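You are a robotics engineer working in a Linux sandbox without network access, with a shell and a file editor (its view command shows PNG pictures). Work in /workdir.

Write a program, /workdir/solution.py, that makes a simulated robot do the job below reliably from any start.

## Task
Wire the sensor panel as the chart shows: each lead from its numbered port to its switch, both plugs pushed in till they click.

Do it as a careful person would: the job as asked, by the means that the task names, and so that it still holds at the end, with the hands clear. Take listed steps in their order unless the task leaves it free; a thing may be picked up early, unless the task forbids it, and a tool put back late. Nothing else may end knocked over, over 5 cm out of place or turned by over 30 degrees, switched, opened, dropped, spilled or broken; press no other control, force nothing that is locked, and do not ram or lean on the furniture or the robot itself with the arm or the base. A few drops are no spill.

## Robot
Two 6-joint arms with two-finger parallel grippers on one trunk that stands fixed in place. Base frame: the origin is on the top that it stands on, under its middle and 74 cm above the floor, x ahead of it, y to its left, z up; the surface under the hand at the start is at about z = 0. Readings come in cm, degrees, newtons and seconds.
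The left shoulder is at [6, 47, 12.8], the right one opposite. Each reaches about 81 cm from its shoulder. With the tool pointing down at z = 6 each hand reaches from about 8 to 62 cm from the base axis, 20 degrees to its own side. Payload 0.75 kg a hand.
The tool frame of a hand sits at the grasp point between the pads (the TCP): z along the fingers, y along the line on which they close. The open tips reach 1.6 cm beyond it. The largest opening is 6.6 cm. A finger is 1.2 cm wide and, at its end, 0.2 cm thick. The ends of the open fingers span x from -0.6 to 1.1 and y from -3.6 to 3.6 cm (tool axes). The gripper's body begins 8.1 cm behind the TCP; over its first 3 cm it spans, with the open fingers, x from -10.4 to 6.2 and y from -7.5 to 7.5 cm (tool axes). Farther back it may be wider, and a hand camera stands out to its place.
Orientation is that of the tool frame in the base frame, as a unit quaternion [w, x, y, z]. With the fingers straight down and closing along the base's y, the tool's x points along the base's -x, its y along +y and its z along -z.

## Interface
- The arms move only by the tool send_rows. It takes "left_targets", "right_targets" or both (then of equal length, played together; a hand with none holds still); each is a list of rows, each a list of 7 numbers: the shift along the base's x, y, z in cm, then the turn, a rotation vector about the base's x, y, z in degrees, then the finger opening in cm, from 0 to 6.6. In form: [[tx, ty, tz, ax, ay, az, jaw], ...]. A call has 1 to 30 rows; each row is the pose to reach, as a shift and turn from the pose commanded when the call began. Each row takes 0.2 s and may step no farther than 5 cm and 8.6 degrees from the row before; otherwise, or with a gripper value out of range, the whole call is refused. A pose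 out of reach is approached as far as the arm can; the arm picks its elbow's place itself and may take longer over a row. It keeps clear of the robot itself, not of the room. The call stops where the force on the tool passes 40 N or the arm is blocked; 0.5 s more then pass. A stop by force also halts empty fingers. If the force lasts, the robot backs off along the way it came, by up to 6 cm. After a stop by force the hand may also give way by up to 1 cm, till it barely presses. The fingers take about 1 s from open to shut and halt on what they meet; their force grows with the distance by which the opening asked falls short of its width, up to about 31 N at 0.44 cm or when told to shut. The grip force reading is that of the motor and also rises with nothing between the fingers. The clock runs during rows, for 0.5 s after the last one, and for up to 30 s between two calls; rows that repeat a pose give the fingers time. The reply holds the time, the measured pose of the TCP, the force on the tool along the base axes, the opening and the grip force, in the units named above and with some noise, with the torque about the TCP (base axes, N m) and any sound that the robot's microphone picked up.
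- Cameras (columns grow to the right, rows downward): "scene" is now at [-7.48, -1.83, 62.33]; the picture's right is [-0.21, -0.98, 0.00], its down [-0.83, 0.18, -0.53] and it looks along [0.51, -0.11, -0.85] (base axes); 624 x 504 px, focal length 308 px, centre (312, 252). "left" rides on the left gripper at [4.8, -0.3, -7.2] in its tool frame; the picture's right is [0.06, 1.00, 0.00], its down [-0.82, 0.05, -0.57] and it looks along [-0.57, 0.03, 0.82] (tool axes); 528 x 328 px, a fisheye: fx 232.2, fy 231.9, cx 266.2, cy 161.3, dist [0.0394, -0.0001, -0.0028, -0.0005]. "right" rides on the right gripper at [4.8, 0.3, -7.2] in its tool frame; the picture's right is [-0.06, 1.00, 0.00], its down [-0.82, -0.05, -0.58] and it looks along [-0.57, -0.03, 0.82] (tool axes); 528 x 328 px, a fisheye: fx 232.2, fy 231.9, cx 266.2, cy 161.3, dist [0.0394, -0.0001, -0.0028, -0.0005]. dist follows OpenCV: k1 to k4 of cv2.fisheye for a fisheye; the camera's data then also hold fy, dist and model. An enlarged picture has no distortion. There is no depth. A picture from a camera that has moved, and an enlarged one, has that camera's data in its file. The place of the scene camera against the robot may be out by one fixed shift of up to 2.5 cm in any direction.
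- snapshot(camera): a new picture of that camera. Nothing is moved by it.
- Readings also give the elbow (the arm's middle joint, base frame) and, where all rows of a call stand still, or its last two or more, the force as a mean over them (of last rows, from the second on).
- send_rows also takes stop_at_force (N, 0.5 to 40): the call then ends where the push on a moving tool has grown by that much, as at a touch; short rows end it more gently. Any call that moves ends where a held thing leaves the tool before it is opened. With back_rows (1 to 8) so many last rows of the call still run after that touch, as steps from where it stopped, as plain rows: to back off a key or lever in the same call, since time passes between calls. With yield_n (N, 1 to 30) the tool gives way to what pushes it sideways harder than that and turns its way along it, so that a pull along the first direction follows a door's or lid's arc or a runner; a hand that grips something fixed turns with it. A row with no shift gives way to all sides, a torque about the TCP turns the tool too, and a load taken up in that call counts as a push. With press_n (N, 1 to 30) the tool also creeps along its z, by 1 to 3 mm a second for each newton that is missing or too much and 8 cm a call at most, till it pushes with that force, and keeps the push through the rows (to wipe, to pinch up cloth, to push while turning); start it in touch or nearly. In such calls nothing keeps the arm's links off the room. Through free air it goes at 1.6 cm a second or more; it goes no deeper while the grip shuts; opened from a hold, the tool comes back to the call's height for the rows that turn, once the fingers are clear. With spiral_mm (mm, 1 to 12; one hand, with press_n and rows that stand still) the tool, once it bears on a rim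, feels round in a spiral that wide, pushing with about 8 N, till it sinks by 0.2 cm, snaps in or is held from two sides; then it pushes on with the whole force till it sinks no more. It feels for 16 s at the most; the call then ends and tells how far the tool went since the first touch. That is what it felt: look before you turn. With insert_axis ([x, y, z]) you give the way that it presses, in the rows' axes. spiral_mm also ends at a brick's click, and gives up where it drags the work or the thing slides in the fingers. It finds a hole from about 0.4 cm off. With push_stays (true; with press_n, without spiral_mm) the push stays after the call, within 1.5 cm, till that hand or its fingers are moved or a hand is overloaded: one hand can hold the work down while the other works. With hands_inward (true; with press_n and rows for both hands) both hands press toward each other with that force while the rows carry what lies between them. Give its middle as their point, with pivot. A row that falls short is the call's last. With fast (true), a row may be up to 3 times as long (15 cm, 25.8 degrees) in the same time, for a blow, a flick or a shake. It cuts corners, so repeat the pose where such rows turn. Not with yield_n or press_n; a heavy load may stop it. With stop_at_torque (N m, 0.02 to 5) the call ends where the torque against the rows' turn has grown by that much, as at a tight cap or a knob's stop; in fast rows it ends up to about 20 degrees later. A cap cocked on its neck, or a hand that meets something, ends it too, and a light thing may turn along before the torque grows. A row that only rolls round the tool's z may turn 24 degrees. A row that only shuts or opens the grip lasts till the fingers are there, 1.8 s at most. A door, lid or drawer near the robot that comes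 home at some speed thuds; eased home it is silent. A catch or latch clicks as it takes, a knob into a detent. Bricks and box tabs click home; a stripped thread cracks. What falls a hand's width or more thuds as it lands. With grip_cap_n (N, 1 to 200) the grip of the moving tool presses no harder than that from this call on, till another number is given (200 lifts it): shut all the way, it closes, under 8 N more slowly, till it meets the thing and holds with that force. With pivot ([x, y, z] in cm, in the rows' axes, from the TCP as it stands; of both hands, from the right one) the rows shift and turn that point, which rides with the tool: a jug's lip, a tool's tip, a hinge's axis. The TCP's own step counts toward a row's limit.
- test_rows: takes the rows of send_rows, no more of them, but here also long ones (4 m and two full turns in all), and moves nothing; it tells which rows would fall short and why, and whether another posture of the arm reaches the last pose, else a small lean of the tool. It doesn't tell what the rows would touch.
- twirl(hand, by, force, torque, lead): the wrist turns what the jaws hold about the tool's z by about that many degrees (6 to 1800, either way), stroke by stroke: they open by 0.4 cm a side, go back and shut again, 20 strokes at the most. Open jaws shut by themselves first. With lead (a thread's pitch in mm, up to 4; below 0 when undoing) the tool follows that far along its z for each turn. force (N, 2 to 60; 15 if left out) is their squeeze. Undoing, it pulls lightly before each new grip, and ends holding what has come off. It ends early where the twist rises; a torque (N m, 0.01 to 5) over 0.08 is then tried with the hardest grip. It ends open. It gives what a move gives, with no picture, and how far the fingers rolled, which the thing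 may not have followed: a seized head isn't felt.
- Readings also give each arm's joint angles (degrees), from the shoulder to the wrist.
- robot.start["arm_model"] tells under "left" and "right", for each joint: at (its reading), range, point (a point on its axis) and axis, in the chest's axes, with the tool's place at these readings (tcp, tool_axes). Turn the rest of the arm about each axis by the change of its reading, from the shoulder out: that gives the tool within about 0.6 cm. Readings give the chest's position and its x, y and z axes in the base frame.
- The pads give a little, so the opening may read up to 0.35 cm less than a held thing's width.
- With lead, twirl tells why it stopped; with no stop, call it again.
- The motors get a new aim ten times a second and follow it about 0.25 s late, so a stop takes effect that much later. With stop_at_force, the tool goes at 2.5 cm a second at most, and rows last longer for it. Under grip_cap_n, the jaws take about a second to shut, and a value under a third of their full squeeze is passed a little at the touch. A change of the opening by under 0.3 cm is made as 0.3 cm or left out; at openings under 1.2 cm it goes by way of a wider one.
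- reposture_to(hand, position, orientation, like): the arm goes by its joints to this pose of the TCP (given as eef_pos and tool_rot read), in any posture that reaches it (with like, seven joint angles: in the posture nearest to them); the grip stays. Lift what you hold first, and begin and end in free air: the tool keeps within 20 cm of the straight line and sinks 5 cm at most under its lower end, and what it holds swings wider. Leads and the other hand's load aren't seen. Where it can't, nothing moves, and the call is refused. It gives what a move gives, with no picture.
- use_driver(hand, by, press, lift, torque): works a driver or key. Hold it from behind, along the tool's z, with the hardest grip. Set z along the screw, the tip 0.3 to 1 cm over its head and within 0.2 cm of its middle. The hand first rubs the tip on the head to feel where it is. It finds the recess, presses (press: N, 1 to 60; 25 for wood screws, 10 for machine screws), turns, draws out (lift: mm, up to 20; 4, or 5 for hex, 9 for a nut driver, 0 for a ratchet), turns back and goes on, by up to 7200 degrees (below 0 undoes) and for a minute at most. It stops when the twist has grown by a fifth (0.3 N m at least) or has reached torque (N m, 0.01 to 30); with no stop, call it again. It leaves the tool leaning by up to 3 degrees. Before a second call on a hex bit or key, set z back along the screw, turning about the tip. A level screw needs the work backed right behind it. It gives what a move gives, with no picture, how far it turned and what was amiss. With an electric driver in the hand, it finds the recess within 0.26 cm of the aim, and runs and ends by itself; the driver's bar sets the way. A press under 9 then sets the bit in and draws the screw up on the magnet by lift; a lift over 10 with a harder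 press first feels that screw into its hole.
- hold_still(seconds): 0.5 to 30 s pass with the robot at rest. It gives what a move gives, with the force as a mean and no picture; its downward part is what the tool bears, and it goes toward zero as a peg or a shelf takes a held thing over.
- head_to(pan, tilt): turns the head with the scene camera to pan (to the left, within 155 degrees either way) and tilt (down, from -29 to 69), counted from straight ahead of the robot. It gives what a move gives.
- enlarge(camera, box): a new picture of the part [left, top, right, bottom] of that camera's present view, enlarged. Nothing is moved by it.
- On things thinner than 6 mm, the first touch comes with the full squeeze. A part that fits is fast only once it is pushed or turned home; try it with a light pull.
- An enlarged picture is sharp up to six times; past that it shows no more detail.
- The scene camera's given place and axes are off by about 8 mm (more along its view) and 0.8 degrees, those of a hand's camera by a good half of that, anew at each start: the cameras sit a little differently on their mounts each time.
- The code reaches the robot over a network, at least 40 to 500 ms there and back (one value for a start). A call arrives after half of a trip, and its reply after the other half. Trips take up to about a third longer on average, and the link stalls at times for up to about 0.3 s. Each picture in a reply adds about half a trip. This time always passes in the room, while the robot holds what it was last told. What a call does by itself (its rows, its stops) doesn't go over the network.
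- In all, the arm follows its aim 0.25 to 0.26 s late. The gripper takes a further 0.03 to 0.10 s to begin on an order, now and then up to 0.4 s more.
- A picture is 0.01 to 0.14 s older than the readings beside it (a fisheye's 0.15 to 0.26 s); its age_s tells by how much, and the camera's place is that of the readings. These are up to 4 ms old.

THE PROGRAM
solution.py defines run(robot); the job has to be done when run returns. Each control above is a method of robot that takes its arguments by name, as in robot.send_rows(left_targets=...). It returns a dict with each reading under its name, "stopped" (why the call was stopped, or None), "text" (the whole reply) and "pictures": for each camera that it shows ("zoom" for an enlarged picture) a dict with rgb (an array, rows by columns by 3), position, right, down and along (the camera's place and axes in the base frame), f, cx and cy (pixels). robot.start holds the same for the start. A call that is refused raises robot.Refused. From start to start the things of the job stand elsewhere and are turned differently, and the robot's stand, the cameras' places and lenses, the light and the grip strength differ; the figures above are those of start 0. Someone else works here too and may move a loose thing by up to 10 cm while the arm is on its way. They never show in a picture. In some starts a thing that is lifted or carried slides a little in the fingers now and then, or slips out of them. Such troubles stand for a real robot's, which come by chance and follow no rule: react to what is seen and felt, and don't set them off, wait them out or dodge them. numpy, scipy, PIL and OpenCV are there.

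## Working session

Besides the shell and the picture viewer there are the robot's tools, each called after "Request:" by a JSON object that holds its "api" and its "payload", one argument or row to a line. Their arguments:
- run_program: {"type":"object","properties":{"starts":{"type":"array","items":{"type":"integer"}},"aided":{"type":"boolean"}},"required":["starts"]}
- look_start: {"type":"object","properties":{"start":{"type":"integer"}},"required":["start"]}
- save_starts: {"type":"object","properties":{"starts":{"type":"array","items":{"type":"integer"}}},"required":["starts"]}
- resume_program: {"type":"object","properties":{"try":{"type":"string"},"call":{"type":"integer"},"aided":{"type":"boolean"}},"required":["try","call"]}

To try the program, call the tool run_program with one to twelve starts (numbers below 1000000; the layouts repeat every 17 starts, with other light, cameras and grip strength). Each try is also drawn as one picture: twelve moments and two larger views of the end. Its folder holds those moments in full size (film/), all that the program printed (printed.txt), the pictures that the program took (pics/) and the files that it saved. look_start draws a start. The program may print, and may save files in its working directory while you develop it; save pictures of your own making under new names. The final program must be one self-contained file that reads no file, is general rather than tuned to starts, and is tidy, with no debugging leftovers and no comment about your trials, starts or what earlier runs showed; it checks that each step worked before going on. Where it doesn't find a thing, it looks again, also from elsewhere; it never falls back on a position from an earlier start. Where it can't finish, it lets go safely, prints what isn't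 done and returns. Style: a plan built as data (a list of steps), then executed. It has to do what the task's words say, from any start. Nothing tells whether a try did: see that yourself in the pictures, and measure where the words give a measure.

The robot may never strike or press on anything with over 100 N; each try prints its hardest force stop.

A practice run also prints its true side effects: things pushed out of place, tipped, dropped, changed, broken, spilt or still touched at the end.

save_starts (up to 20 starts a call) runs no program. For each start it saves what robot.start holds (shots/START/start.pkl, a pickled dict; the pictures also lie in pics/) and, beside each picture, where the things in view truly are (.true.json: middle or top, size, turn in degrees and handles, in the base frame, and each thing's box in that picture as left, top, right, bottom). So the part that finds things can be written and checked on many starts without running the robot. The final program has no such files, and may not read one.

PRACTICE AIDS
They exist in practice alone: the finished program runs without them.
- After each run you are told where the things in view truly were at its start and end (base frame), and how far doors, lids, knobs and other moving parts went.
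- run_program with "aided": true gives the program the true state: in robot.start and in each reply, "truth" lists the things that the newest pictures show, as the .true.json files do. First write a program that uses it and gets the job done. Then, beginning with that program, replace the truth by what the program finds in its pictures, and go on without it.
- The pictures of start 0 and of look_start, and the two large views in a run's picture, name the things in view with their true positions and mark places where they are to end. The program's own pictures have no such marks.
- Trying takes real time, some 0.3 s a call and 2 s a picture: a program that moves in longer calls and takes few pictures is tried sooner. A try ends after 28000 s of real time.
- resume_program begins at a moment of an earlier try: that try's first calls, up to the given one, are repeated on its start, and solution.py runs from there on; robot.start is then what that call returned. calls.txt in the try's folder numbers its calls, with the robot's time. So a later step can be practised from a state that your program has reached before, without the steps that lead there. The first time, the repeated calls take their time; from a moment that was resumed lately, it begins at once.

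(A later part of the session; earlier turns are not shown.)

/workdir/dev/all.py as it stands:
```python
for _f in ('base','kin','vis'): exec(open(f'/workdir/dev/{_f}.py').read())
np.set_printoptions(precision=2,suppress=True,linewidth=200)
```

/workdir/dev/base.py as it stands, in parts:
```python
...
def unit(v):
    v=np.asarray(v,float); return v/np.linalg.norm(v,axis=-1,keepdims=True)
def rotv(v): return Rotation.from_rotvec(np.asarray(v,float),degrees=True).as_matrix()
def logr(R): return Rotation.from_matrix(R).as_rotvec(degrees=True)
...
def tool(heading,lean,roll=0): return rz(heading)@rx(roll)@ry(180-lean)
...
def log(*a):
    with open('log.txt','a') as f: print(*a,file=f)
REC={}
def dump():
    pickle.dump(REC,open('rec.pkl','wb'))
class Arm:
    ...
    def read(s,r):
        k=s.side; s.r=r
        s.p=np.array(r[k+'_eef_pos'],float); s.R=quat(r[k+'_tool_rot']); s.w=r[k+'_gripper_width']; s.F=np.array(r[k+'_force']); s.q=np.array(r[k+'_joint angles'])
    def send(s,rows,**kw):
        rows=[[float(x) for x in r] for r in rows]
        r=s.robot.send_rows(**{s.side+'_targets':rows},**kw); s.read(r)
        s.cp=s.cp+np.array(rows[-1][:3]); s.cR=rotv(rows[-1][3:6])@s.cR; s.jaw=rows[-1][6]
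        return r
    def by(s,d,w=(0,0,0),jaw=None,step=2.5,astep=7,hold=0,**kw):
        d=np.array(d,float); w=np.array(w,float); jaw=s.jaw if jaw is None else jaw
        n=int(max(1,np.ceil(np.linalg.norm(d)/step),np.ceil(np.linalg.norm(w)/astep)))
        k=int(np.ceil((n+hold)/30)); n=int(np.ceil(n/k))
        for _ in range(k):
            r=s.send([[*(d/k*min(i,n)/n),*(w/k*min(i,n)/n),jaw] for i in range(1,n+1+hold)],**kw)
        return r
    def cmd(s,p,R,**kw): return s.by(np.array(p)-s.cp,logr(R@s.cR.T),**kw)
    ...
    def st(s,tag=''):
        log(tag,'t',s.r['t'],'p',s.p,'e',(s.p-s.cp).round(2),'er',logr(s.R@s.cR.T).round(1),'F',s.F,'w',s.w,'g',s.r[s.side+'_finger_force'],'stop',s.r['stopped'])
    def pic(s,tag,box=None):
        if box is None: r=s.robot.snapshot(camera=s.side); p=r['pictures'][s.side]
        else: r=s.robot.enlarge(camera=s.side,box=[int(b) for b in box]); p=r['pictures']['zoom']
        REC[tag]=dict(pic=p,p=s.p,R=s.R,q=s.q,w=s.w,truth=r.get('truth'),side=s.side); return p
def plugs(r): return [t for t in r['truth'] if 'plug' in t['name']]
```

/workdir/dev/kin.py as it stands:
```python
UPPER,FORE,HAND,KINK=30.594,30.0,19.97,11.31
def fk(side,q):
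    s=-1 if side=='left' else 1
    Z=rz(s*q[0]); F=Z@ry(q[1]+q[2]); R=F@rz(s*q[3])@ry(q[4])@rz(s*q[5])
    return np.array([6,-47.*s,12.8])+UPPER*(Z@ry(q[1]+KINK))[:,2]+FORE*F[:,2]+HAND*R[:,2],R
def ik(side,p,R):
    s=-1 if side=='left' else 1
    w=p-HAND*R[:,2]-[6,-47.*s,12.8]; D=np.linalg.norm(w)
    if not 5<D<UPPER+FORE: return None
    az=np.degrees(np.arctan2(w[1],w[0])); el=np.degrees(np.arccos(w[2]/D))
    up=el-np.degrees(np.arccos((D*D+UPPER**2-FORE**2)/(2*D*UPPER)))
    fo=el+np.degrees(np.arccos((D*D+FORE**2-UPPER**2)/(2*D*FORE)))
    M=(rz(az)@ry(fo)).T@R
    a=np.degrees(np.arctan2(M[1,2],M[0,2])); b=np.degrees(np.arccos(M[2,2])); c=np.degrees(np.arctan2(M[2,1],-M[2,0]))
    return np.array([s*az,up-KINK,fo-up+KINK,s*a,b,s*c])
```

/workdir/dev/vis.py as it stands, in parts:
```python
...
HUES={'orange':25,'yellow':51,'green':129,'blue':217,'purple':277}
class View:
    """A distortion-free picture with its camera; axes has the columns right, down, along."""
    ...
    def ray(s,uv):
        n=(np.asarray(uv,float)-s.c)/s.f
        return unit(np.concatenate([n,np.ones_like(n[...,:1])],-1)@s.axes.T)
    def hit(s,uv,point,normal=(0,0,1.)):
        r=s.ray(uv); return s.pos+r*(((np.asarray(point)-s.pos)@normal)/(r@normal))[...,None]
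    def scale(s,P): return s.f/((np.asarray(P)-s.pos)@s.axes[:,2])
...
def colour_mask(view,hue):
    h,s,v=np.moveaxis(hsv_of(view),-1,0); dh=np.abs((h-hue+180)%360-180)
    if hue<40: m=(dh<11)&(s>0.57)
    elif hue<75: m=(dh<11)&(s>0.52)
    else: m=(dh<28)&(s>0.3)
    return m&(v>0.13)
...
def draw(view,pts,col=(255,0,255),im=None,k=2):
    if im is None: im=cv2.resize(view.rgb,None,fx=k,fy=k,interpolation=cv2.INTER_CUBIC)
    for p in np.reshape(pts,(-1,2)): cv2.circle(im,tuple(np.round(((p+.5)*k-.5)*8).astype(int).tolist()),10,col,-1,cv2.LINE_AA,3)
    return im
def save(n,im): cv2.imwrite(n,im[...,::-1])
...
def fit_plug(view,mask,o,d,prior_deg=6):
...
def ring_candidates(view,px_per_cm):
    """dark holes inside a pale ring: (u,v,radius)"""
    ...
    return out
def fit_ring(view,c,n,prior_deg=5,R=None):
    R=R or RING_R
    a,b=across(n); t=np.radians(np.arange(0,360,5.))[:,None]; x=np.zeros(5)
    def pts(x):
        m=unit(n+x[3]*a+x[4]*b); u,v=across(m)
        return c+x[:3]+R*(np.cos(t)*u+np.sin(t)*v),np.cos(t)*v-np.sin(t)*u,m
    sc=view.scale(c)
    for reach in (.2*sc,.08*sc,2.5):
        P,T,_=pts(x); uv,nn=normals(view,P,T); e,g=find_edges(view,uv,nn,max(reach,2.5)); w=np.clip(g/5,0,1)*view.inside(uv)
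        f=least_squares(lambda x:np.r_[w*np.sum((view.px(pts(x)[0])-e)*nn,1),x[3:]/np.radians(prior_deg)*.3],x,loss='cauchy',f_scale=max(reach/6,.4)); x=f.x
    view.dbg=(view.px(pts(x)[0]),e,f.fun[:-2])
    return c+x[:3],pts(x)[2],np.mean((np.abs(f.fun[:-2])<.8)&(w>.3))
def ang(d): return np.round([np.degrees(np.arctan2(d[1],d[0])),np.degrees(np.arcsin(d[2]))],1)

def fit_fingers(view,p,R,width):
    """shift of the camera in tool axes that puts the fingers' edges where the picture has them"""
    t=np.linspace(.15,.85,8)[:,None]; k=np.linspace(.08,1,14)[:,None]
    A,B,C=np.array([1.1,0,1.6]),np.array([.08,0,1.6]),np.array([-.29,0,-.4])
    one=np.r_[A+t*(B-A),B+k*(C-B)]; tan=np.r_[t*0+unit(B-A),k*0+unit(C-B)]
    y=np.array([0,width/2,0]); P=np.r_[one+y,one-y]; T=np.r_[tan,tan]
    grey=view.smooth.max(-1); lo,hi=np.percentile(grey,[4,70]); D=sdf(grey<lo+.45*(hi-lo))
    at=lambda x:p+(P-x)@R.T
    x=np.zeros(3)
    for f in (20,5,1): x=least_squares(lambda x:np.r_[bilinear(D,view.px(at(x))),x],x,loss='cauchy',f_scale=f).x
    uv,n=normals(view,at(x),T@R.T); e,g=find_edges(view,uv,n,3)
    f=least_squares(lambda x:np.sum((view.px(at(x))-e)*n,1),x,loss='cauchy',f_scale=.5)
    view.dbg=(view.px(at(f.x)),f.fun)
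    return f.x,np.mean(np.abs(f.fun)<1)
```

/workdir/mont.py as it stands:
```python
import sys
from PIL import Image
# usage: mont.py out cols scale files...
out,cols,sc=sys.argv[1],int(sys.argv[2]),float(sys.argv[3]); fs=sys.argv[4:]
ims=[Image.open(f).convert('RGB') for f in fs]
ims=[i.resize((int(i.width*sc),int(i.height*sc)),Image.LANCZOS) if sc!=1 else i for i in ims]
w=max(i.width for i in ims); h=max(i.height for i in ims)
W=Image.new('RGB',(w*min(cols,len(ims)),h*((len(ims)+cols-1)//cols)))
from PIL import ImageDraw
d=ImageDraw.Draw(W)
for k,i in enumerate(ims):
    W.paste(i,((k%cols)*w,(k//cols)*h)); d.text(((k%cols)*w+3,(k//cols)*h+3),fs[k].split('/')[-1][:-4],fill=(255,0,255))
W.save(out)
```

```bash
cd /workdir; sed -i 's/A,B,C=np.array(\[1.1,0,1.6\]),np.array(\[.08,0,1.6\]),np.array(\[-.29,0,-.4\])/A,B,C=np.array([.8,0,1.6]),np.array([-.22,0,1.6]),np.array([-.59,0,-.4])/' dev/vis.py; cat > dev/arm2.py <<'E'
BAND=np.array([.5,1.8,1.1,.5,.6,.5])
class Hand(Arm):
    def __init__(s,robot,side):
        super().__init__(robot,side); pic=robot.start['pictures'][side]; s.lens=pic; s.shift=np.zeros(3)
        v=View(pic); s.mount=(v.pos-s.p)@s.R; s.axes=s.R.T@v.axes; s.sig=None; s.n=0
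    def joints(s): return ik(s.side,s.p,s.R)
    def look(s,pts,margin=10,tag=None):
        """pts in base frame"""
        Q=((np.reshape(pts,(-1,3))-s.p)@s.R-s.mount-s.shift)@s.axes; r=np.hypot(Q[:,0],Q[:,1]); th=np.arctan2(r,Q[:,2]); k=s.lens['dist']
        rd=th*(1+k[0]*th**2+k[1]*th**4+k[2]*th**6+k[3]*th**8)
        uv=Q[:,:2]*(rd/np.maximum(r,1e-6))[:,None]*s.lens['f']+[s.lens['cx'],s.lens['cy']]
        lo,hi=uv.min(0)-margin,uv.max(0)+margin; h=min(max((hi-lo).max()/2,45),160); c=np.clip((lo+hi)/2,h,np.array([528,328])-h)
        s.n+=1; tag=tag or f'{s.side}{s.n}'
        v=View(s.pic(tag,np.r_[c-h,c+h]),s.R@s.shift); REC[tag]['shift']=s.shift; return v
    def calibrate(s):
        v=s.look(s.p+np.array([[.8,-3.3,1.6],[.8,3.3,1.6],[-.6,3.3,-.4],[-.6,-3.3,-.4]])@s.R.T,25)
        x,q=fit_fingers(v,s.p,s.R,s.w); s.shift=s.shift+x; log('calib',s.side,x.round(2),q)
    def rows_to(s,qs,jaw=None,**kw):
        rows=[]
        for q in qs:
            p,R=fk(s.side,q); rows.append([*(p-s.cp),*logr(R@s.cR.T),s.jaw if jaw is None else jaw])
        return s.send(rows,**kw)
    def place(s,p,R,way=None,**kw):
        qt=ik(s.side,p,R); q=s.joints(); qc0=ik(s.side,s.cp,s.cR); u=qc0-q
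        if way is not None:
            sig=np.where(ik(s.side,p+.3*np.array(way),R)>qt,1,-1)
            u=u+(sig-(s.sig if s.sig is not None else 0))*BAND/2; s.sig=sig
        qc=qt+u; back=qc-s.sig*(BAND+.4)*((qt-q)*s.sig<.3+(BAND if way is not None else 0))
        n=int(max(1,np.ceil(np.abs(back-qc0).max()/2.5)))
        qs=[qc0+(back-qc0)*i/n for i in range(1,n+1)]+[back]+[back+(qc-back)*t for t in (.45,.8,1,1)]
        s.rows_to(qs,**kw)
        log('  place err',(s.p-p).round(2),logr(s.R@R.T).round(1),'u',(qc-s.joints()).round(2),'sig',s.sig,'F',s.F)
    def glide(s,p,R,step=.5,hold=1,**kw):
        qc0=ik(s.side,s.cp,s.cR); u=qc0-s.joints(); n=int(max(1,np.ceil(np.linalg.norm(p-s.p)/step))); w=logr(R@s.R.T)
        qs=[ik(s.side,s.p+(p-s.p)*i/n,rotv(w*i/n)@s.R)+u for i in range(1,n+1)]
        r=s.rows_to(qs+qs[-1:]*hold,**kw)
        log('  glide err',(s.p-p).round(2),logr(s.R@R.T).round(1),'F',s.F); return r
def hd(h): return np.array([np.cos(np.radians(h)),np.sin(np.radians(h)),0])
LEAN=25
def blob_fit(v,hue,d,z=.7):
    m=colour_mask(v,hue)
    dt=cv2.distanceTransform(np.pad(m,1).astype(np.uint8),cv2.DIST_L2,5)[1:-1,1:-1]; ys,xs=np.nonzero(dt>.9*dt.max())
    c=v.pos+v.ray([xs.mean(),ys.mean()])*v.f*.7/dt.max()
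    return fit_plug(v,m,c+1.6*d,d)
def truth(r,col,near):
    t=min([t for t in plugs(r) if t['name'].startswith(col)],key=lambda t:np.linalg.norm(np.array(t['centre'])-near)); return t
def tstr(t): return f"{t['centre']} yaw {t['yaw']} tilt {t['tilt']}"
def pick(H,col,c,h):
    d=hd(h); o=c+.6*d; R=tool(h,LEAN)
    H.cmd(o+[0,0,14],R,jaw=3.2); H.cmd(o-1.3*d+[0,0,5],R); H.sig=None
    H.place(o-1.3*d+[0,0,4],R,way=[0,0,-1])
    for i in range(2):
        v=H.look([o-4.5*d,o+2.5*d],25); o,d,q=blob_fit(v,HUES[col],d); log('plug',o.round(2),ang(d),q)
        h=ang(d)[0]; R=tool(h,LEAN); G=o-1.3*hd(h)+[0,0,1.79-.7+.08]
        if i==0: H.place(G+[0,0,2],R)
    H.place(G+[0,0,1.5],R); H.glide(G,R); H.st('down')
    v=H.look([o-4*d,o+2.5*d],15); o,d,q=blob_fit(v,HUES[col],d); log('plug',o.round(2),ang(d),q,'tool',((o-H.p)@H.R).round(2))
    H.by([0,0,0],jaw=0); H.st('shut')
    v=H.look([o-4*d,o+2.5*d],15); o,d,q=fit_plug(v,colour_mask(v,HUES[col]),o,d); log('plug',o.round(2),ang(d),q,'tool',((o-H.p)@H.R).round(2),(d@H.R).round(3))
    ot,dt=(o-H.p)@H.R,d@H.R
    H.by([0,0,8]); H.st('lift')
    return ot,dt
def held(H,col,ot,dt,extra=[]):
    o,d=H.p+H.R@ot,H.R@dt
    v=H.look([o-3.6*d,o+2.5*d]+extra,10); o,d,q=fit_plug(v,colour_mask(v,HUES[col]),o,d)
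    ot,dt=(o-H.p)@H.R,d@H.R
    log('held',o.round(2),ang(d),q,'tool',ot.round(2),dt.round(3),'truth',tstr(truth(REC[f'{H.side}{H.n}'],col,o)))
    return v,ot,dt
def socket(v,S,n):
    best=None
    for u,w,r in ring_candidates(v,v.scale(S)):
        c=v.hit([u,w],S,n)
        if best is None or np.linalg.norm(c-S)<np.linalg.norm(best-S): best=c
    c,m,q=fit_ring(v,best,n); log('socket',c.round(2),ang(m),q); return c,m
E
cat > dev/e2.py <<'E'
def run(robot):
  try:
    L=Hand(robot,'left'); L.calibrate()
    ot,dt=pick(L,'orange',np.array([31,25.5,.7]),93)
    v,ot,dt=held(L,'orange',ot,dt)
    S=np.array([40,7.3,4.3]); n=hd(0); R=tool(0,LEAN)
    L.cmd(S-8*n+[0,0,7],R); L.cmd(S-7*n+[0,0,1.3],R); L.sig=None
    L.place(S-6.5*n+[0,0,1.3],R,way=n)
    for gap in (1.5,.7,.7):
        v,ot,dt=held(L,'orange',ot,dt,[S+[0,0,2]]); S,n=socket(v,S,n)
        d=L.R@dt; ax=np.cross(d,n); R=rotv(np.degrees(ax))@L.R
        tip=L.p+L.R@(ot+2.3*dt); log('tip-S',(tip-S).round(2))
        L.place(S-(gap+2.3)*n-R@ot,R)
    v,ot,dt=held(L,'orange',ot,dt,[S+[0,0,2]])
    z=robot.enlarge(camera='scene',box=[180,185,280,265])
    L.glide(L.p+n*.9,L.R,step=.3)
    for i in range(10):
        r=L.by(n*.3,hold=1); L.st('push'); log('   ',[l for l in r['text'].split('\n') if 'sound' in l or 'hear' in l or 'click' in l], tstr(truth(r,'orange',S)))
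        if i%3==2: v,ot,dt=held(L,'orange',ot,dt,[S+[0,0,5]])
        if 'click' in r['text']: log(r['text']); break
    v,ot,dt=held(L,'orange',ot,dt,[S+[0,0,5]])
    L.by(-n*.5,jaw=2.4); L.by(-n*2+[0,0,4]); L.st('off')
    L.look([S-4*n,S+[0,0,5]]); L.by([-8,15,15]); z=robot.enlarge(camera='scene',box=[150,150,350,310])
  finally: dump()
E
./mk base.py kin.py vis.py arm2.py e2.py
```

```text
(no output)
```

Request:
{"api": "run_program", "payload": {
  "starts": [0],
  "aided": true
}}

```text
start 0: the program crashed; ended at 28 s after 20 calls; force stops 0; side effects: sensor orange lead a is still touched; picture: runs/004_start0/film.png
truly, at the start (base frame, cm): orange lead middle [31.7, 1.1, 0.4]; orange plug middle [31.0, 25.5, 0.7], turned 3.0 degrees; orange plug middle [31.8, -23.3, 0.7], turned 173.0 degrees; green lead middle [33.5, -15.9, 0.4]; green plug middle [35.5, 8.3, 0.7], turned 167.0 degrees; green plug middle [33.7, -40.3, 0.7], turned 1.0 degrees; yellow lead middle [11.3, -6.5, 0.3]; yellow plug middle [14.0, 17.8, 0.7], turned -3.0 degrees; yellow plug middle [8.3, -30.9, 0.7], turned 170.0 degrees; purple lead middle [25.6, -20.5, 0.3]; purple plug middle [27.1, 3.9, 0.7], turned 0.0 degrees; purple plug middle [23.8, -45.0, 0.7], turned 173.0 degrees; blue lead middle [19.4, -1.1, 0.3]; blue plug middle [20.3, 23.4, 0.7], turned 175.0 degrees; blue plug middle [18.8, -25.6, 0.7], turned 2.0 degrees; wiring chart middle [57.8, -16.1, 17.3], turned -93.0 degrees
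truly, at the end (base frame, cm): orange lead middle [28.0, -4.1, 1.3]; orange plug middle [36.1, 7.0, 4.5], turned -72.0 degrees; orange plug middle [32.9, -24.8, 0.7], turned 178.0 degrees; green lead middle [33.1, -16.5, 0.5]; green plug middle [33.5, 7.9, 0.7], turned 133.0 degrees; green plug middle [33.3, -40.9, 0.7], turned 45.0 degrees; yellow lead middle [11.3, -6.5, 0.3]; yellow plug middle [14.0, 17.8, 0.7], turned -3.0 degrees; yellow plug middle [8.3, -30.9, 0.7], turned 170.0 degrees; purple lead middle [20.9, -21.8, 0.3]; purple plug middle [18.5, 2.3, 0.7], turned 53.0 degrees; purple plug middle [17.3, -45.8, 0.7], turned 165.0 degrees; blue lead middle [18.1, -1.3, 0.3]; blue plug middle [20.3, 23.0, 0.7], turned 167.0 degrees; blue plug middle [18.8, -25.8, 0.7], turned 6.0 degrees; wiring chart middle [57.8, -16.1, 17.3], turned -93.0 degrees
Traceback (most recent call last):
  File "solution.py", line 279, in run
    v,ot,dt=held(L,'orange',ot,dt,[S+[0,0,2]]); S,n=socket(v,S,n)
                                                    ~~~~~~^^^^^^^
  File "solution.py", line 269, in socket
    c,m,q=fit_ring(v,best,n); log('socket',c.round(2),ang(m),q); return c,m
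          ~~~~~~~~^^^^^^^^^^
  File "solution.py", line 174, in fit_ring
    sc=view.scale(c)
  File "solution.py", line 79, in scale
    def scale(s,P): return s.f/((np.asarray(P)-s.pos)@s.axes[:,2])
                                 ~~~~~~~~~~~~~^~~~~~
TypeError: unsupported operand type(s) for -: 'NoneType' and 'float'
```

```bash
cd /workdir; d=$(ls -d runs/* | tail -1); cat $d/log.txt | sed 's/  */ /g'; python3 mont.py v/a.png 5 0.7 $(ls $d/pics/*.png | grep -v 000_)
```

```text
calib left [-0.68 0.23 -0.1 ] 1.0
 place err [-0.23 0.18 -0.9 ] [1.1 0.7 0. ] u [-0.51 -0.35 0.99 0.21 -1.81 -0.03] sig [-1 1 1 -1 -1 1] F [ 0.9 -0.7 2.3]
plug [30.42 25.99 0.89] [91. -3.9] 0.87
 place err [-0.11 0.07 -0.05] [-0.2 0.1 0.1] u [-0.47 -0.16 0.64 0.04 -1.55 -0.04] sig [-1 1 1 -1 -1 1] F [-0.4 0.8 1.2]
plug [30.44 26.03 0.9 ] [90.6 -0.9] 0.62
 place err [ 0.14 -0.03 0.04] [ 0.1 -0.2 -0.1] u [-0.44 -0.26 0.85 0.27 -1.61 -0.07] sig [-1 1 1 -1 -1 1] F [ 0.6 -1.9 1.8]
 glide err [-0.03 0.05 0.09] [ 0. -0. 0.2] F [ 1. -1.6 2.4]
down t 14.3 p [30.42 24.78 2.16] e [-0.1 -0.04 0.41] er [1.1 0.2 0. ] F [ 1. -1.6 2.4] w 3.2 g 0.1 stop None
plug [30.46 26.03 0.88] [90.6 -3.2] 0.83 tool [-0.59 -0.06 1.69]
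shut t 16.1 p [30.4 24.83 2.02] e [-0.12 0.01 0.27] er [ 1.2 0.4 -0. ] F [-0.8 1.3 2. ] w 1.29 g 30.3 stop None
plug [30.23 26.2 0.84] [91. 1.5] 0.53 tool [-0.74 0.15 1.66] [-0.916 0.004 0.401]
lift t 18.0 p [30.22 25.09 9.07] e [-0.3 0.27 -0.68] er [2.5 1.3 0.1] F [ 0.8 -0.5 -5.5] w 1.29 g 30.6 stop None
held [30.01 26.31 8.04] [91.4 -1.9] 0.7 tool [-0.64 0.17 1.47] [-0.879 0.007 0.476] truth [30.5, 25.8, 7.9] yaw 9.0 tilt 92
 place err [ 0.22 0.27 -0.99] [ 0.5 0.5 -0.2] u [-0.36 0.26 -1. 0.86 -0.32 -0.55] sig [-1 1 -1 1 -1 -1] F [-2.3 6.5 1. ]
held [35.09 7.61 3.43] [ 0.2 -5.1] 0.66 tool [-0.75 0.03 1.65] [-0.869 0.007 0.494] truth [34.7, 7.1, 3.4] yaw -87.0 tilt 91
socket [40.35 7.6 4.49] [ 0.7 -2.1] 1.0
tip-S [-2.97 0.02 -1.27]
 place err [-0. 0.02 -0.02] [-0. -0.1 0.3] u [-0.41 0.22 -1.02 1.04 -0.39 -1. ] sig [-1 1 -1 1 -1 -1] F [-2.3 4.9 0.1]
held [36.49 7.56 4.6 ] [ 1.2 -0.7] 0.81 tool [-0.7 0.02 1.62] [-0.88 0.01 0.475] truth [36.1, 7.0, 4.5] yaw -72.0 tilt 94
```

View /workdir/v/a.png

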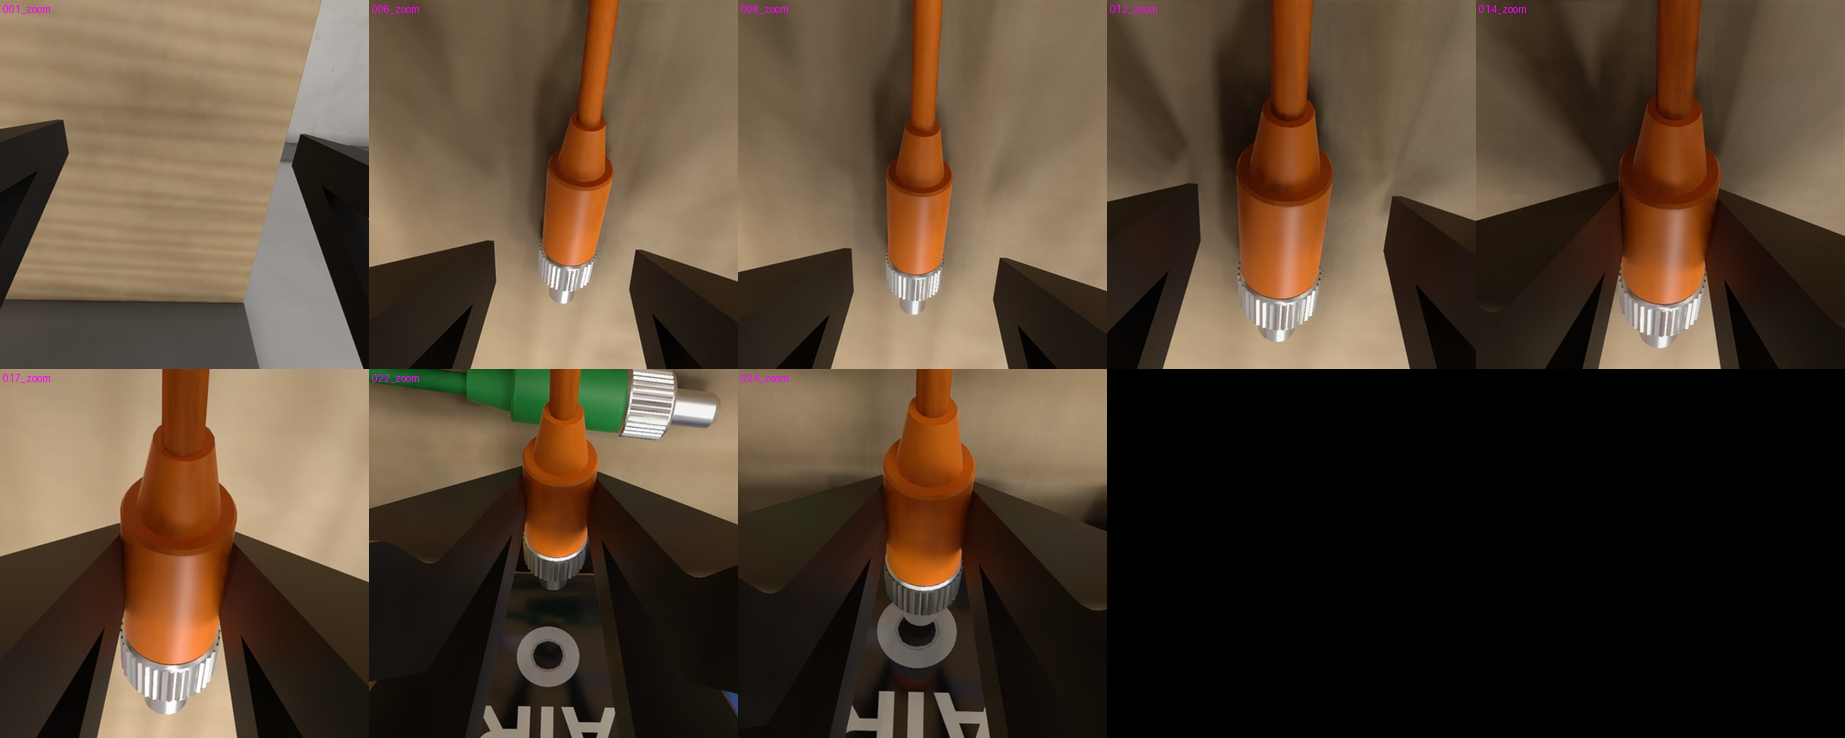

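```bash
cd /workdir; d=runs/004_start0; ls $d/film; python3 -c "
from PIL import Image
i=Image.open('$d/film.png'); print(i.size); print(Image.open(sorted(__import__('glob').glob('$d/film/*'))[0]).size)"
```

```text
00_0s.png
01_5s.png
02_5s.png
03_13s.png
04_13s.png
05_18s.png
06_18s.png
07_23s.png
08_23s.png
09_28s.png
10_28s.png
11_28s.png
(1280, 1000)
(640, 400)
```

View /workdir/runs/004_start0/film.png

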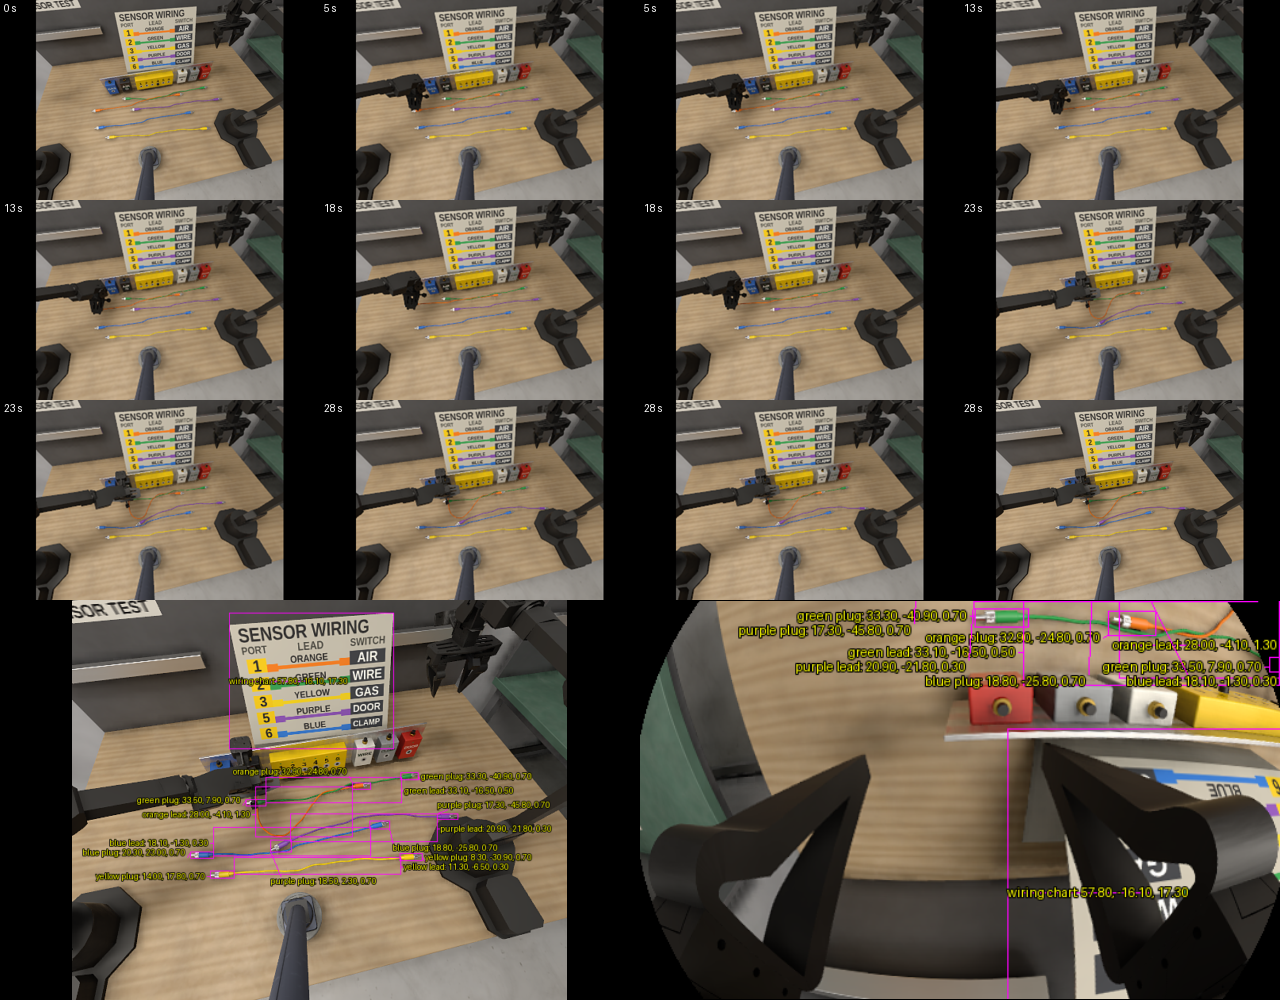

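```bash
cd /workdir; python3 - <<'E'
s=open('dev/vis.py').read()
s=s.replace("def fit_ring(view,c,n,prior_deg=5,R=None):","def fit_ring(view,c,n,prior_deg=5,R=None,arc=(0,360)):").replace("t=np.radians(np.arange(0,360,5.))[:,None]","t=np.radians(np.arange(*arc,5.))[:,None]")
open('dev/vis.py','w').write(s)
s=open('dev/e2.py').read()
a=s.index("    for gap in"); b=s.index("    z=robot.enlarge(camera='scene',box=[180")
s=s[:a]+'''    way=hd(0)
    for i,gap in enumerate((3,1,.7,.7)):
        v,ot,dt=held(L,'orange',ot,dt,[S+[0,0,2]])
        if i<2: S,n=socket(v,S,n)
        else: S,m,q=fit_ring(v,S,n,.1,arc=(0,181)); log('half',S.round(2),q)
        d=L.R@dt; ax=np.cross(d,n); R=rotv(np.degrees(ax))@L.R if i<2 else R
        tip=L.p+L.R@(ot+2.3*dt); log('tip-S',(tip-S).round(2))
        if i<3: L.place(S-gap*way-2.3*n-R@ot,R)
    n=way
'''+s[b:]
open('dev/e2.py','w').write(s)
E
./mk base.py kin.py vis.py arm2.py e2.py
```

```text
(no output)
```

Request:
{"api": "run_program", "payload": {
  "starts": [0],
  "aided": true
}}

```text
start 0: the program ran to its end; ended at 55 s after 45 calls; force stops 0; side effects: none; picture: runs/005_start0/film.png
truly, at the start (base frame, cm): orange lead middle [31.7, 1.1, 0.4]; orange plug middle [31.0, 25.5, 0.7], turned 3.0 degrees; orange plug middle [31.8, -23.3, 0.7], turned 173.0 degrees; green lead middle [33.5, -15.9, 0.4]; green plug middle [35.5, 8.3, 0.7], turned 167.0 degrees; green plug middle [33.7, -40.3, 0.7], turned 1.0 degrees; yellow lead middle [11.3, -6.5, 0.3]; yellow plug middle [14.0, 17.8, 0.7], turned -3.0 degrees; yellow plug middle [8.3, -30.9, 0.7], turned 170.0 degrees; purple lead middle [25.6, -20.5, 0.3]; purple plug middle [27.1, 3.9, 0.7], turned 0.0 degrees; purple plug middle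 [23.8, -45.0, 0.7], turned 173.0 degrees; blue lead middle [19.4, -1.1, 0.3]; blue plug middle [20.3, 23.4, 0.7], turned 175.0 degrees; blue plug middle [18.8, -25.6, 0.7], turned 2.0 degrees; wiring chart middle [57.8, -16.1, 17.3], turned -93.0 degrees
truly, at the end (base frame, cm): orange lead middle [27.6, -5.2, 0.8]; orange plug middle [36.6, 8.3, 2.3], turned -75.0 degrees; orange plug middle [31.8, -27.2, 0.7], turned -179.0 degrees; green lead middle [32.6, -16.6, 0.4]; green plug middle [35.2, 7.5, 0.7], turned -6.0 degrees; green plug middle [34.4, -40.8, 0.7], turned -177.0 degrees; yellow lead middle [11.3, -6.5, 0.3]; yellow plug middle [14.0, 17.8, 0.7], turned -3.0 degrees; yellow plug middle [8.3, -30.9, 0.7], turned 170.0 degrees; purple lead middle [25.1, -20.7, 0.3]; purple plug middle [26.7, 3.8, 0.7], turned 90.0 degrees; purple plug middle [23.4, -45.1, 0.7], turned 100.0 degrees; blue lead middle [19.4, -1.1, 0.3]; blue plug middle [20.3, 23.4, 0.7], turned 175.0 degrees; blue plug middle [18.8, -25.6, 0.7], turned 2.0 degrees; wiring chart middle [57.8, -16.1, 17.3], turned -93.0 degrees
```

```bash
cd /workdir; d=$(ls -d runs/* | tail -1); cat $d/log.txt | sed 's/  */ /g' | tail -n +14; python3 mont.py v/a.png 5 0.7 $(ls $d/pics/*.png | grep -v 000_ | tail -n +7)
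```

```text
 place err [ 0.15 0.19 -1. ] [ 0.5 0.2 -0.1] u [-0.53 0.16 -0.95 1.15 -0.3 -0.9 ] sig [-1 1 -1 1 -1 -1] F [-3.6 6.2 0.1]
held [34.87 7.51 3.37] [ 0.4 -6.2] 0.63 tool [-0.59 0.01 1.63] [-0.857 0.009 0.516] truth [34.7, 7.0, 3.2] yaw -83.0 tilt 91
socket [40.37 7.62 4.47] [ 0.7 -2.1] 1.0
tip-S [-3.22 -0.09 -1.35]
 place err [-0.01 0.15 0.03] [0.3 0. 0.2] u [-0.52 0.22 -0.99 1.15 -0.67 -0.91] sig [-1 1 -1 1 -1 -1] F [-3.5 6.3 0.8]
held [35.23 7.75 4.46] [0.5 0.7] 0.68 tool [-0.67 0. 1.82] [-0.881 0.003 0.473] truth [34.9, 7.2, 4.4] yaw -57.0 tilt 95
socket [40.34 7.65 4.41] [ 0.6 -1.9] 0.9305555555555556
tip-S [-2.81 0.12 0.07]
 place err [-0.1 -0.06 -0.06] [0.1 0.3 0.1] u [-0.58 0.06 -0.75 0.77 -0.96 -0.72] sig [-1 1 -1 1 -1 -1] F [-4.8 6.2 0.8]
held [36.93 7.58 4.42] [ 0.9 -2.3] 0.78 tool [-0.67 0.01 1.82] [-0.88 0.007 0.475] truth [36.6, 7.1, 4.3] yaw -73.0 tilt 92
half [40.2 7.58 4.45] 1.0
tip-S [-0.98 0.04 -0.12]
 place err [-0.13 -0.06 0.08] [-0.2 -0.3 -0. ] u [-0.81 0.28 -1.02 1.07 -0.75 -1.22] sig [-1 1 -1 1 -1 -1] F [-6.2 7.9 2.9]
held [37.08 7.47 4.71] [1.2 2.8] 0.81 tool [-0.71 -0. 1.73] [-0.915 0.015 0.404] truth [36.7, 7.0, 4.6] yaw -50.0 tilt 98
half [40.2 7.58 4.43] 1.0
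tip-S [-0.81 -0.06 0.39]
 glide err [-0.76 -0.12 -0.45] [-0. 0.7 0.7] F [-12.1 12.8 1.7]
push t 36.9 p [35.87 7.33 5.36] e [-1.6 0.23 -0.79] er [1.3 0.6 0.9] F [-12.9 14.5 1.2] w 1.33 g 31.5 stop None
 [] [36.8, 6.9, 4.2] yaw -38.0 tilt 107
push t 38.0 p [36.01 7.34 5.2 ] e [-1.76 0.24 -0.95] er [1.3 1. 0.7] F [-14.2 16.3 1.5] w 1.33 g 30.8 stop None
 [] [37.0, 6.9, 4.1] yaw -36.0 tilt 110
push t 39.2 p [36.1 7.31 5.08] e [-1.97 0.21 -1.07] er [1.4 1.3 1. ] F [-16.2 16.7 0. ] w 1.33 g 31.1 stop None
 [] [37.0, 6.9, 3.9] yaw -34.0 tilt 112
held [37.39 7.4 4.14] [ 2.8 17.7] 0.82 tool [-0.77 0.05 1.4 ] [-0.991 0.031 0.127] truth [37.0, 6.9, 3.9] yaw -34.0 tilt 112
push t 40.7 p [36.15 7.3 4.92] e [-2.22 0.2 -1.23] er [1.4 1.5 1. ] F [-18. 16.6 -1.1] w 1.33 g 31.0 stop None
 [] [37.0, 6.9, 3.8] yaw -33.0 tilt 115
push t 41.8 p [36.23 7.28 4.78] e [-2.44 0.18 -1.37] er [1.6 1.9 1. ] F [-18.9 18.6 -1.3] w 1.33 g 30.8 stop None
 [] [37.1, 6.9, 3.7] yaw -31.0 tilt 118
push t 43.2 p [36.37 7.27 4.58] e [-2.6 0.17 -1.57] er [1.8 2.1 0.8] F [-18.7 17. -1.8] w 1.33 g 30.6 stop None
 [] [37.1, 6.8, 3.6] yaw -30.0 tilt 121
held [37.52 7.35 3.86] [ 4. 23.3] 0.73 tool [-0.76 0.04 1.14] [-0.998 0.055 0.018] truth [37.2, 6.8, 3.6] yaw -30.0 tilt 121
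push t 44.7 p [36.56 7.22 4.39] e [-2.71 0.12 -1.76] er [1.9 2.3 0.9] F [-19.1 18.7 -3.7] w 1.36 g 30.9 stop None
 [] [37.3, 6.8, 3.4] yaw -31.0 tilt 126
push t 45.9 p [36.58 7.19 4.39] e [-2.99 0.09 -1.76] er [1.7 2.4 1. ] F [-21.9 20.7 -3.1] w 1.36 g 30.8 stop None
 [] [37.3, 6.8, 3.4] yaw -31.0 tilt 126
push t 47.0 p [36.66 7.15 4.42] e [-3.21 0.05 -1.73] er [2. 2.6 0.9] F [-23.2 23.3 -0.8] w 1.39 g 31.3 stop None
 [] [37.3, 6.8, 3.4] yaw -31.0 tilt 127
held [37.71 7.28 3.69] [ 5.8 32.1] 0.69 tool [-0.67 0.09 1.09] [-0.986 0.082 -0.146] truth [37.3, 6.8, 3.4] yaw -31.0 tilt 127
push t 48.8 p [36.89 7.12 4.4 ] e [-3.28 0.02 -1.75] er [1.9 2.8 1.2] F [-25.6 25.3 -1.1] w 1.39 g 30.8 stop None
 [] [37.3, 6.7, 3.4] yaw -33.0 tilt 126
held [37.69 7.26 3.74] [ 7.3 33.5] 0.68 tool [-0.47 0.1 0.92] [-0.98 0.098 -0.172] truth [37.3, 6.7, 3.4] yaw -33.0 tilt 126
off t 51.8 p [37.46 7.53 8.55] e [-0.21 0.43 -1.6 ] er [ 2.2 0.4 -0.1] F [ 0.7 -0.5 -3.7] w 2.38 g 0.0 stop None
```

View /workdir/v/a.png

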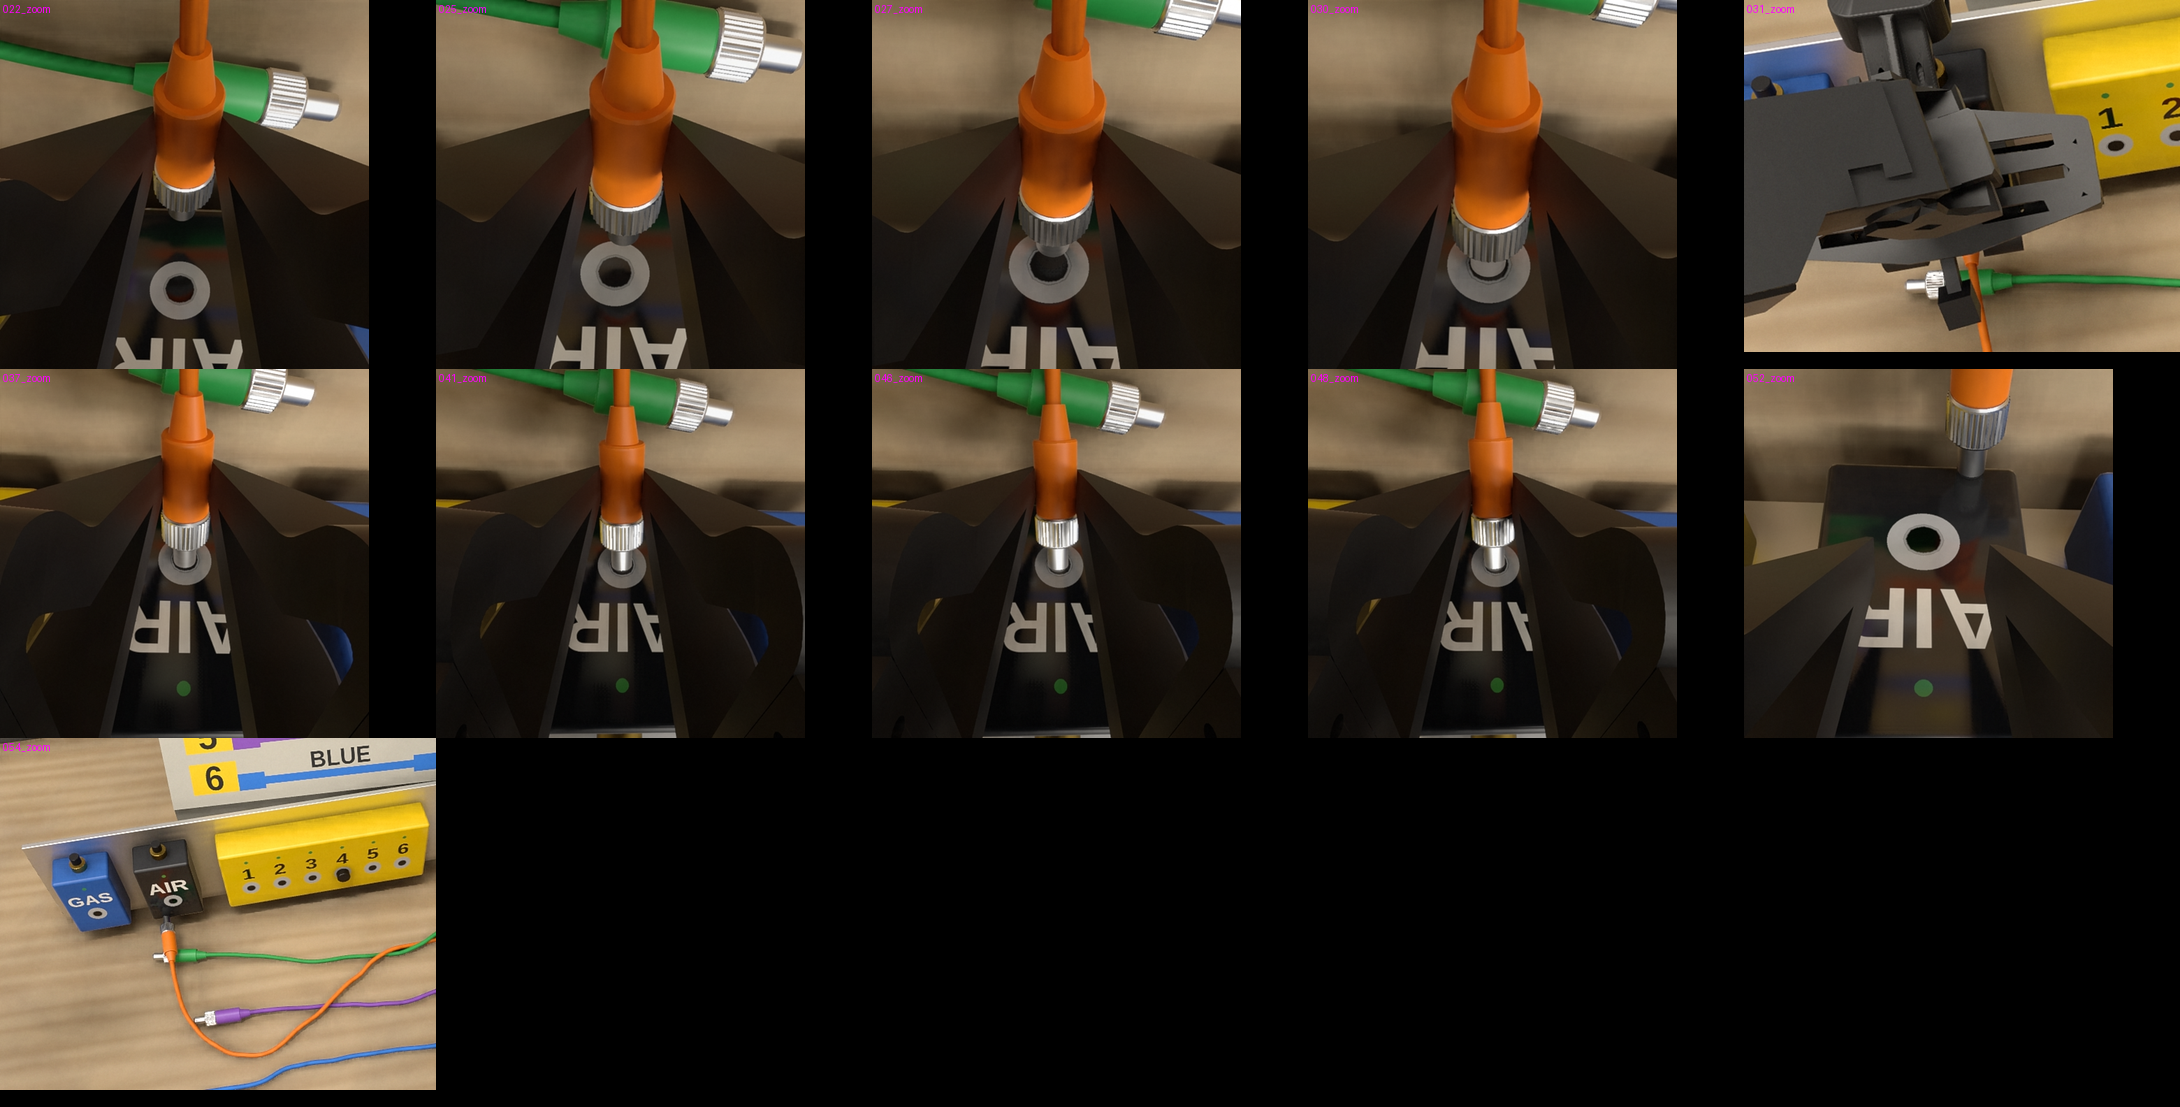

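```bash
cd /workdir; cat > dev/t_p2.py <<'E'
exec(open('dev/all.py').read())
R=pickle.load(open('runs/005_start0/rec.pkl','rb'))
print(R.keys())
ims=[]
for k in ('left6','left8'):
    r=R[k]; v=View(r['pic'],r['R']@r['shift'])
    o,d=r['p']+r['R']@[-.67,0,1.75],r['R']@unit([-.88,0,.475])
    o,d,q=fit_plug(v,colour_mask(v,25),o,d); uv=v.dbg[0]; c=uv.mean(0)
    v.rgb=np.clip((v.rgb/255.)**.6*255,0,255).astype(np.uint8)
    im=draw(v,uv,k=3); u0,v0=int(c[0]*3-350),max(0,int(c[1]*3-600)); ims.append(im[v0:v0+1250,u0:u0+700]); print(v.f,v.scale(o))
h=min(len(i) for i in ims)
save('v/a.png',np.hstack([i[:h] for i in ims]))
E
python3 dev/t_p2.py
```

```text
dict_keys(['left1', 'left2', 'left3', 'left4', 'left5', 'left6', 'left7', 'left8', 'left9', 'left10', 'left11', 'left12', 'left13', 'left14', 'left15'])
829.7 81.0351745346668
714.7 70.52820790342132
```

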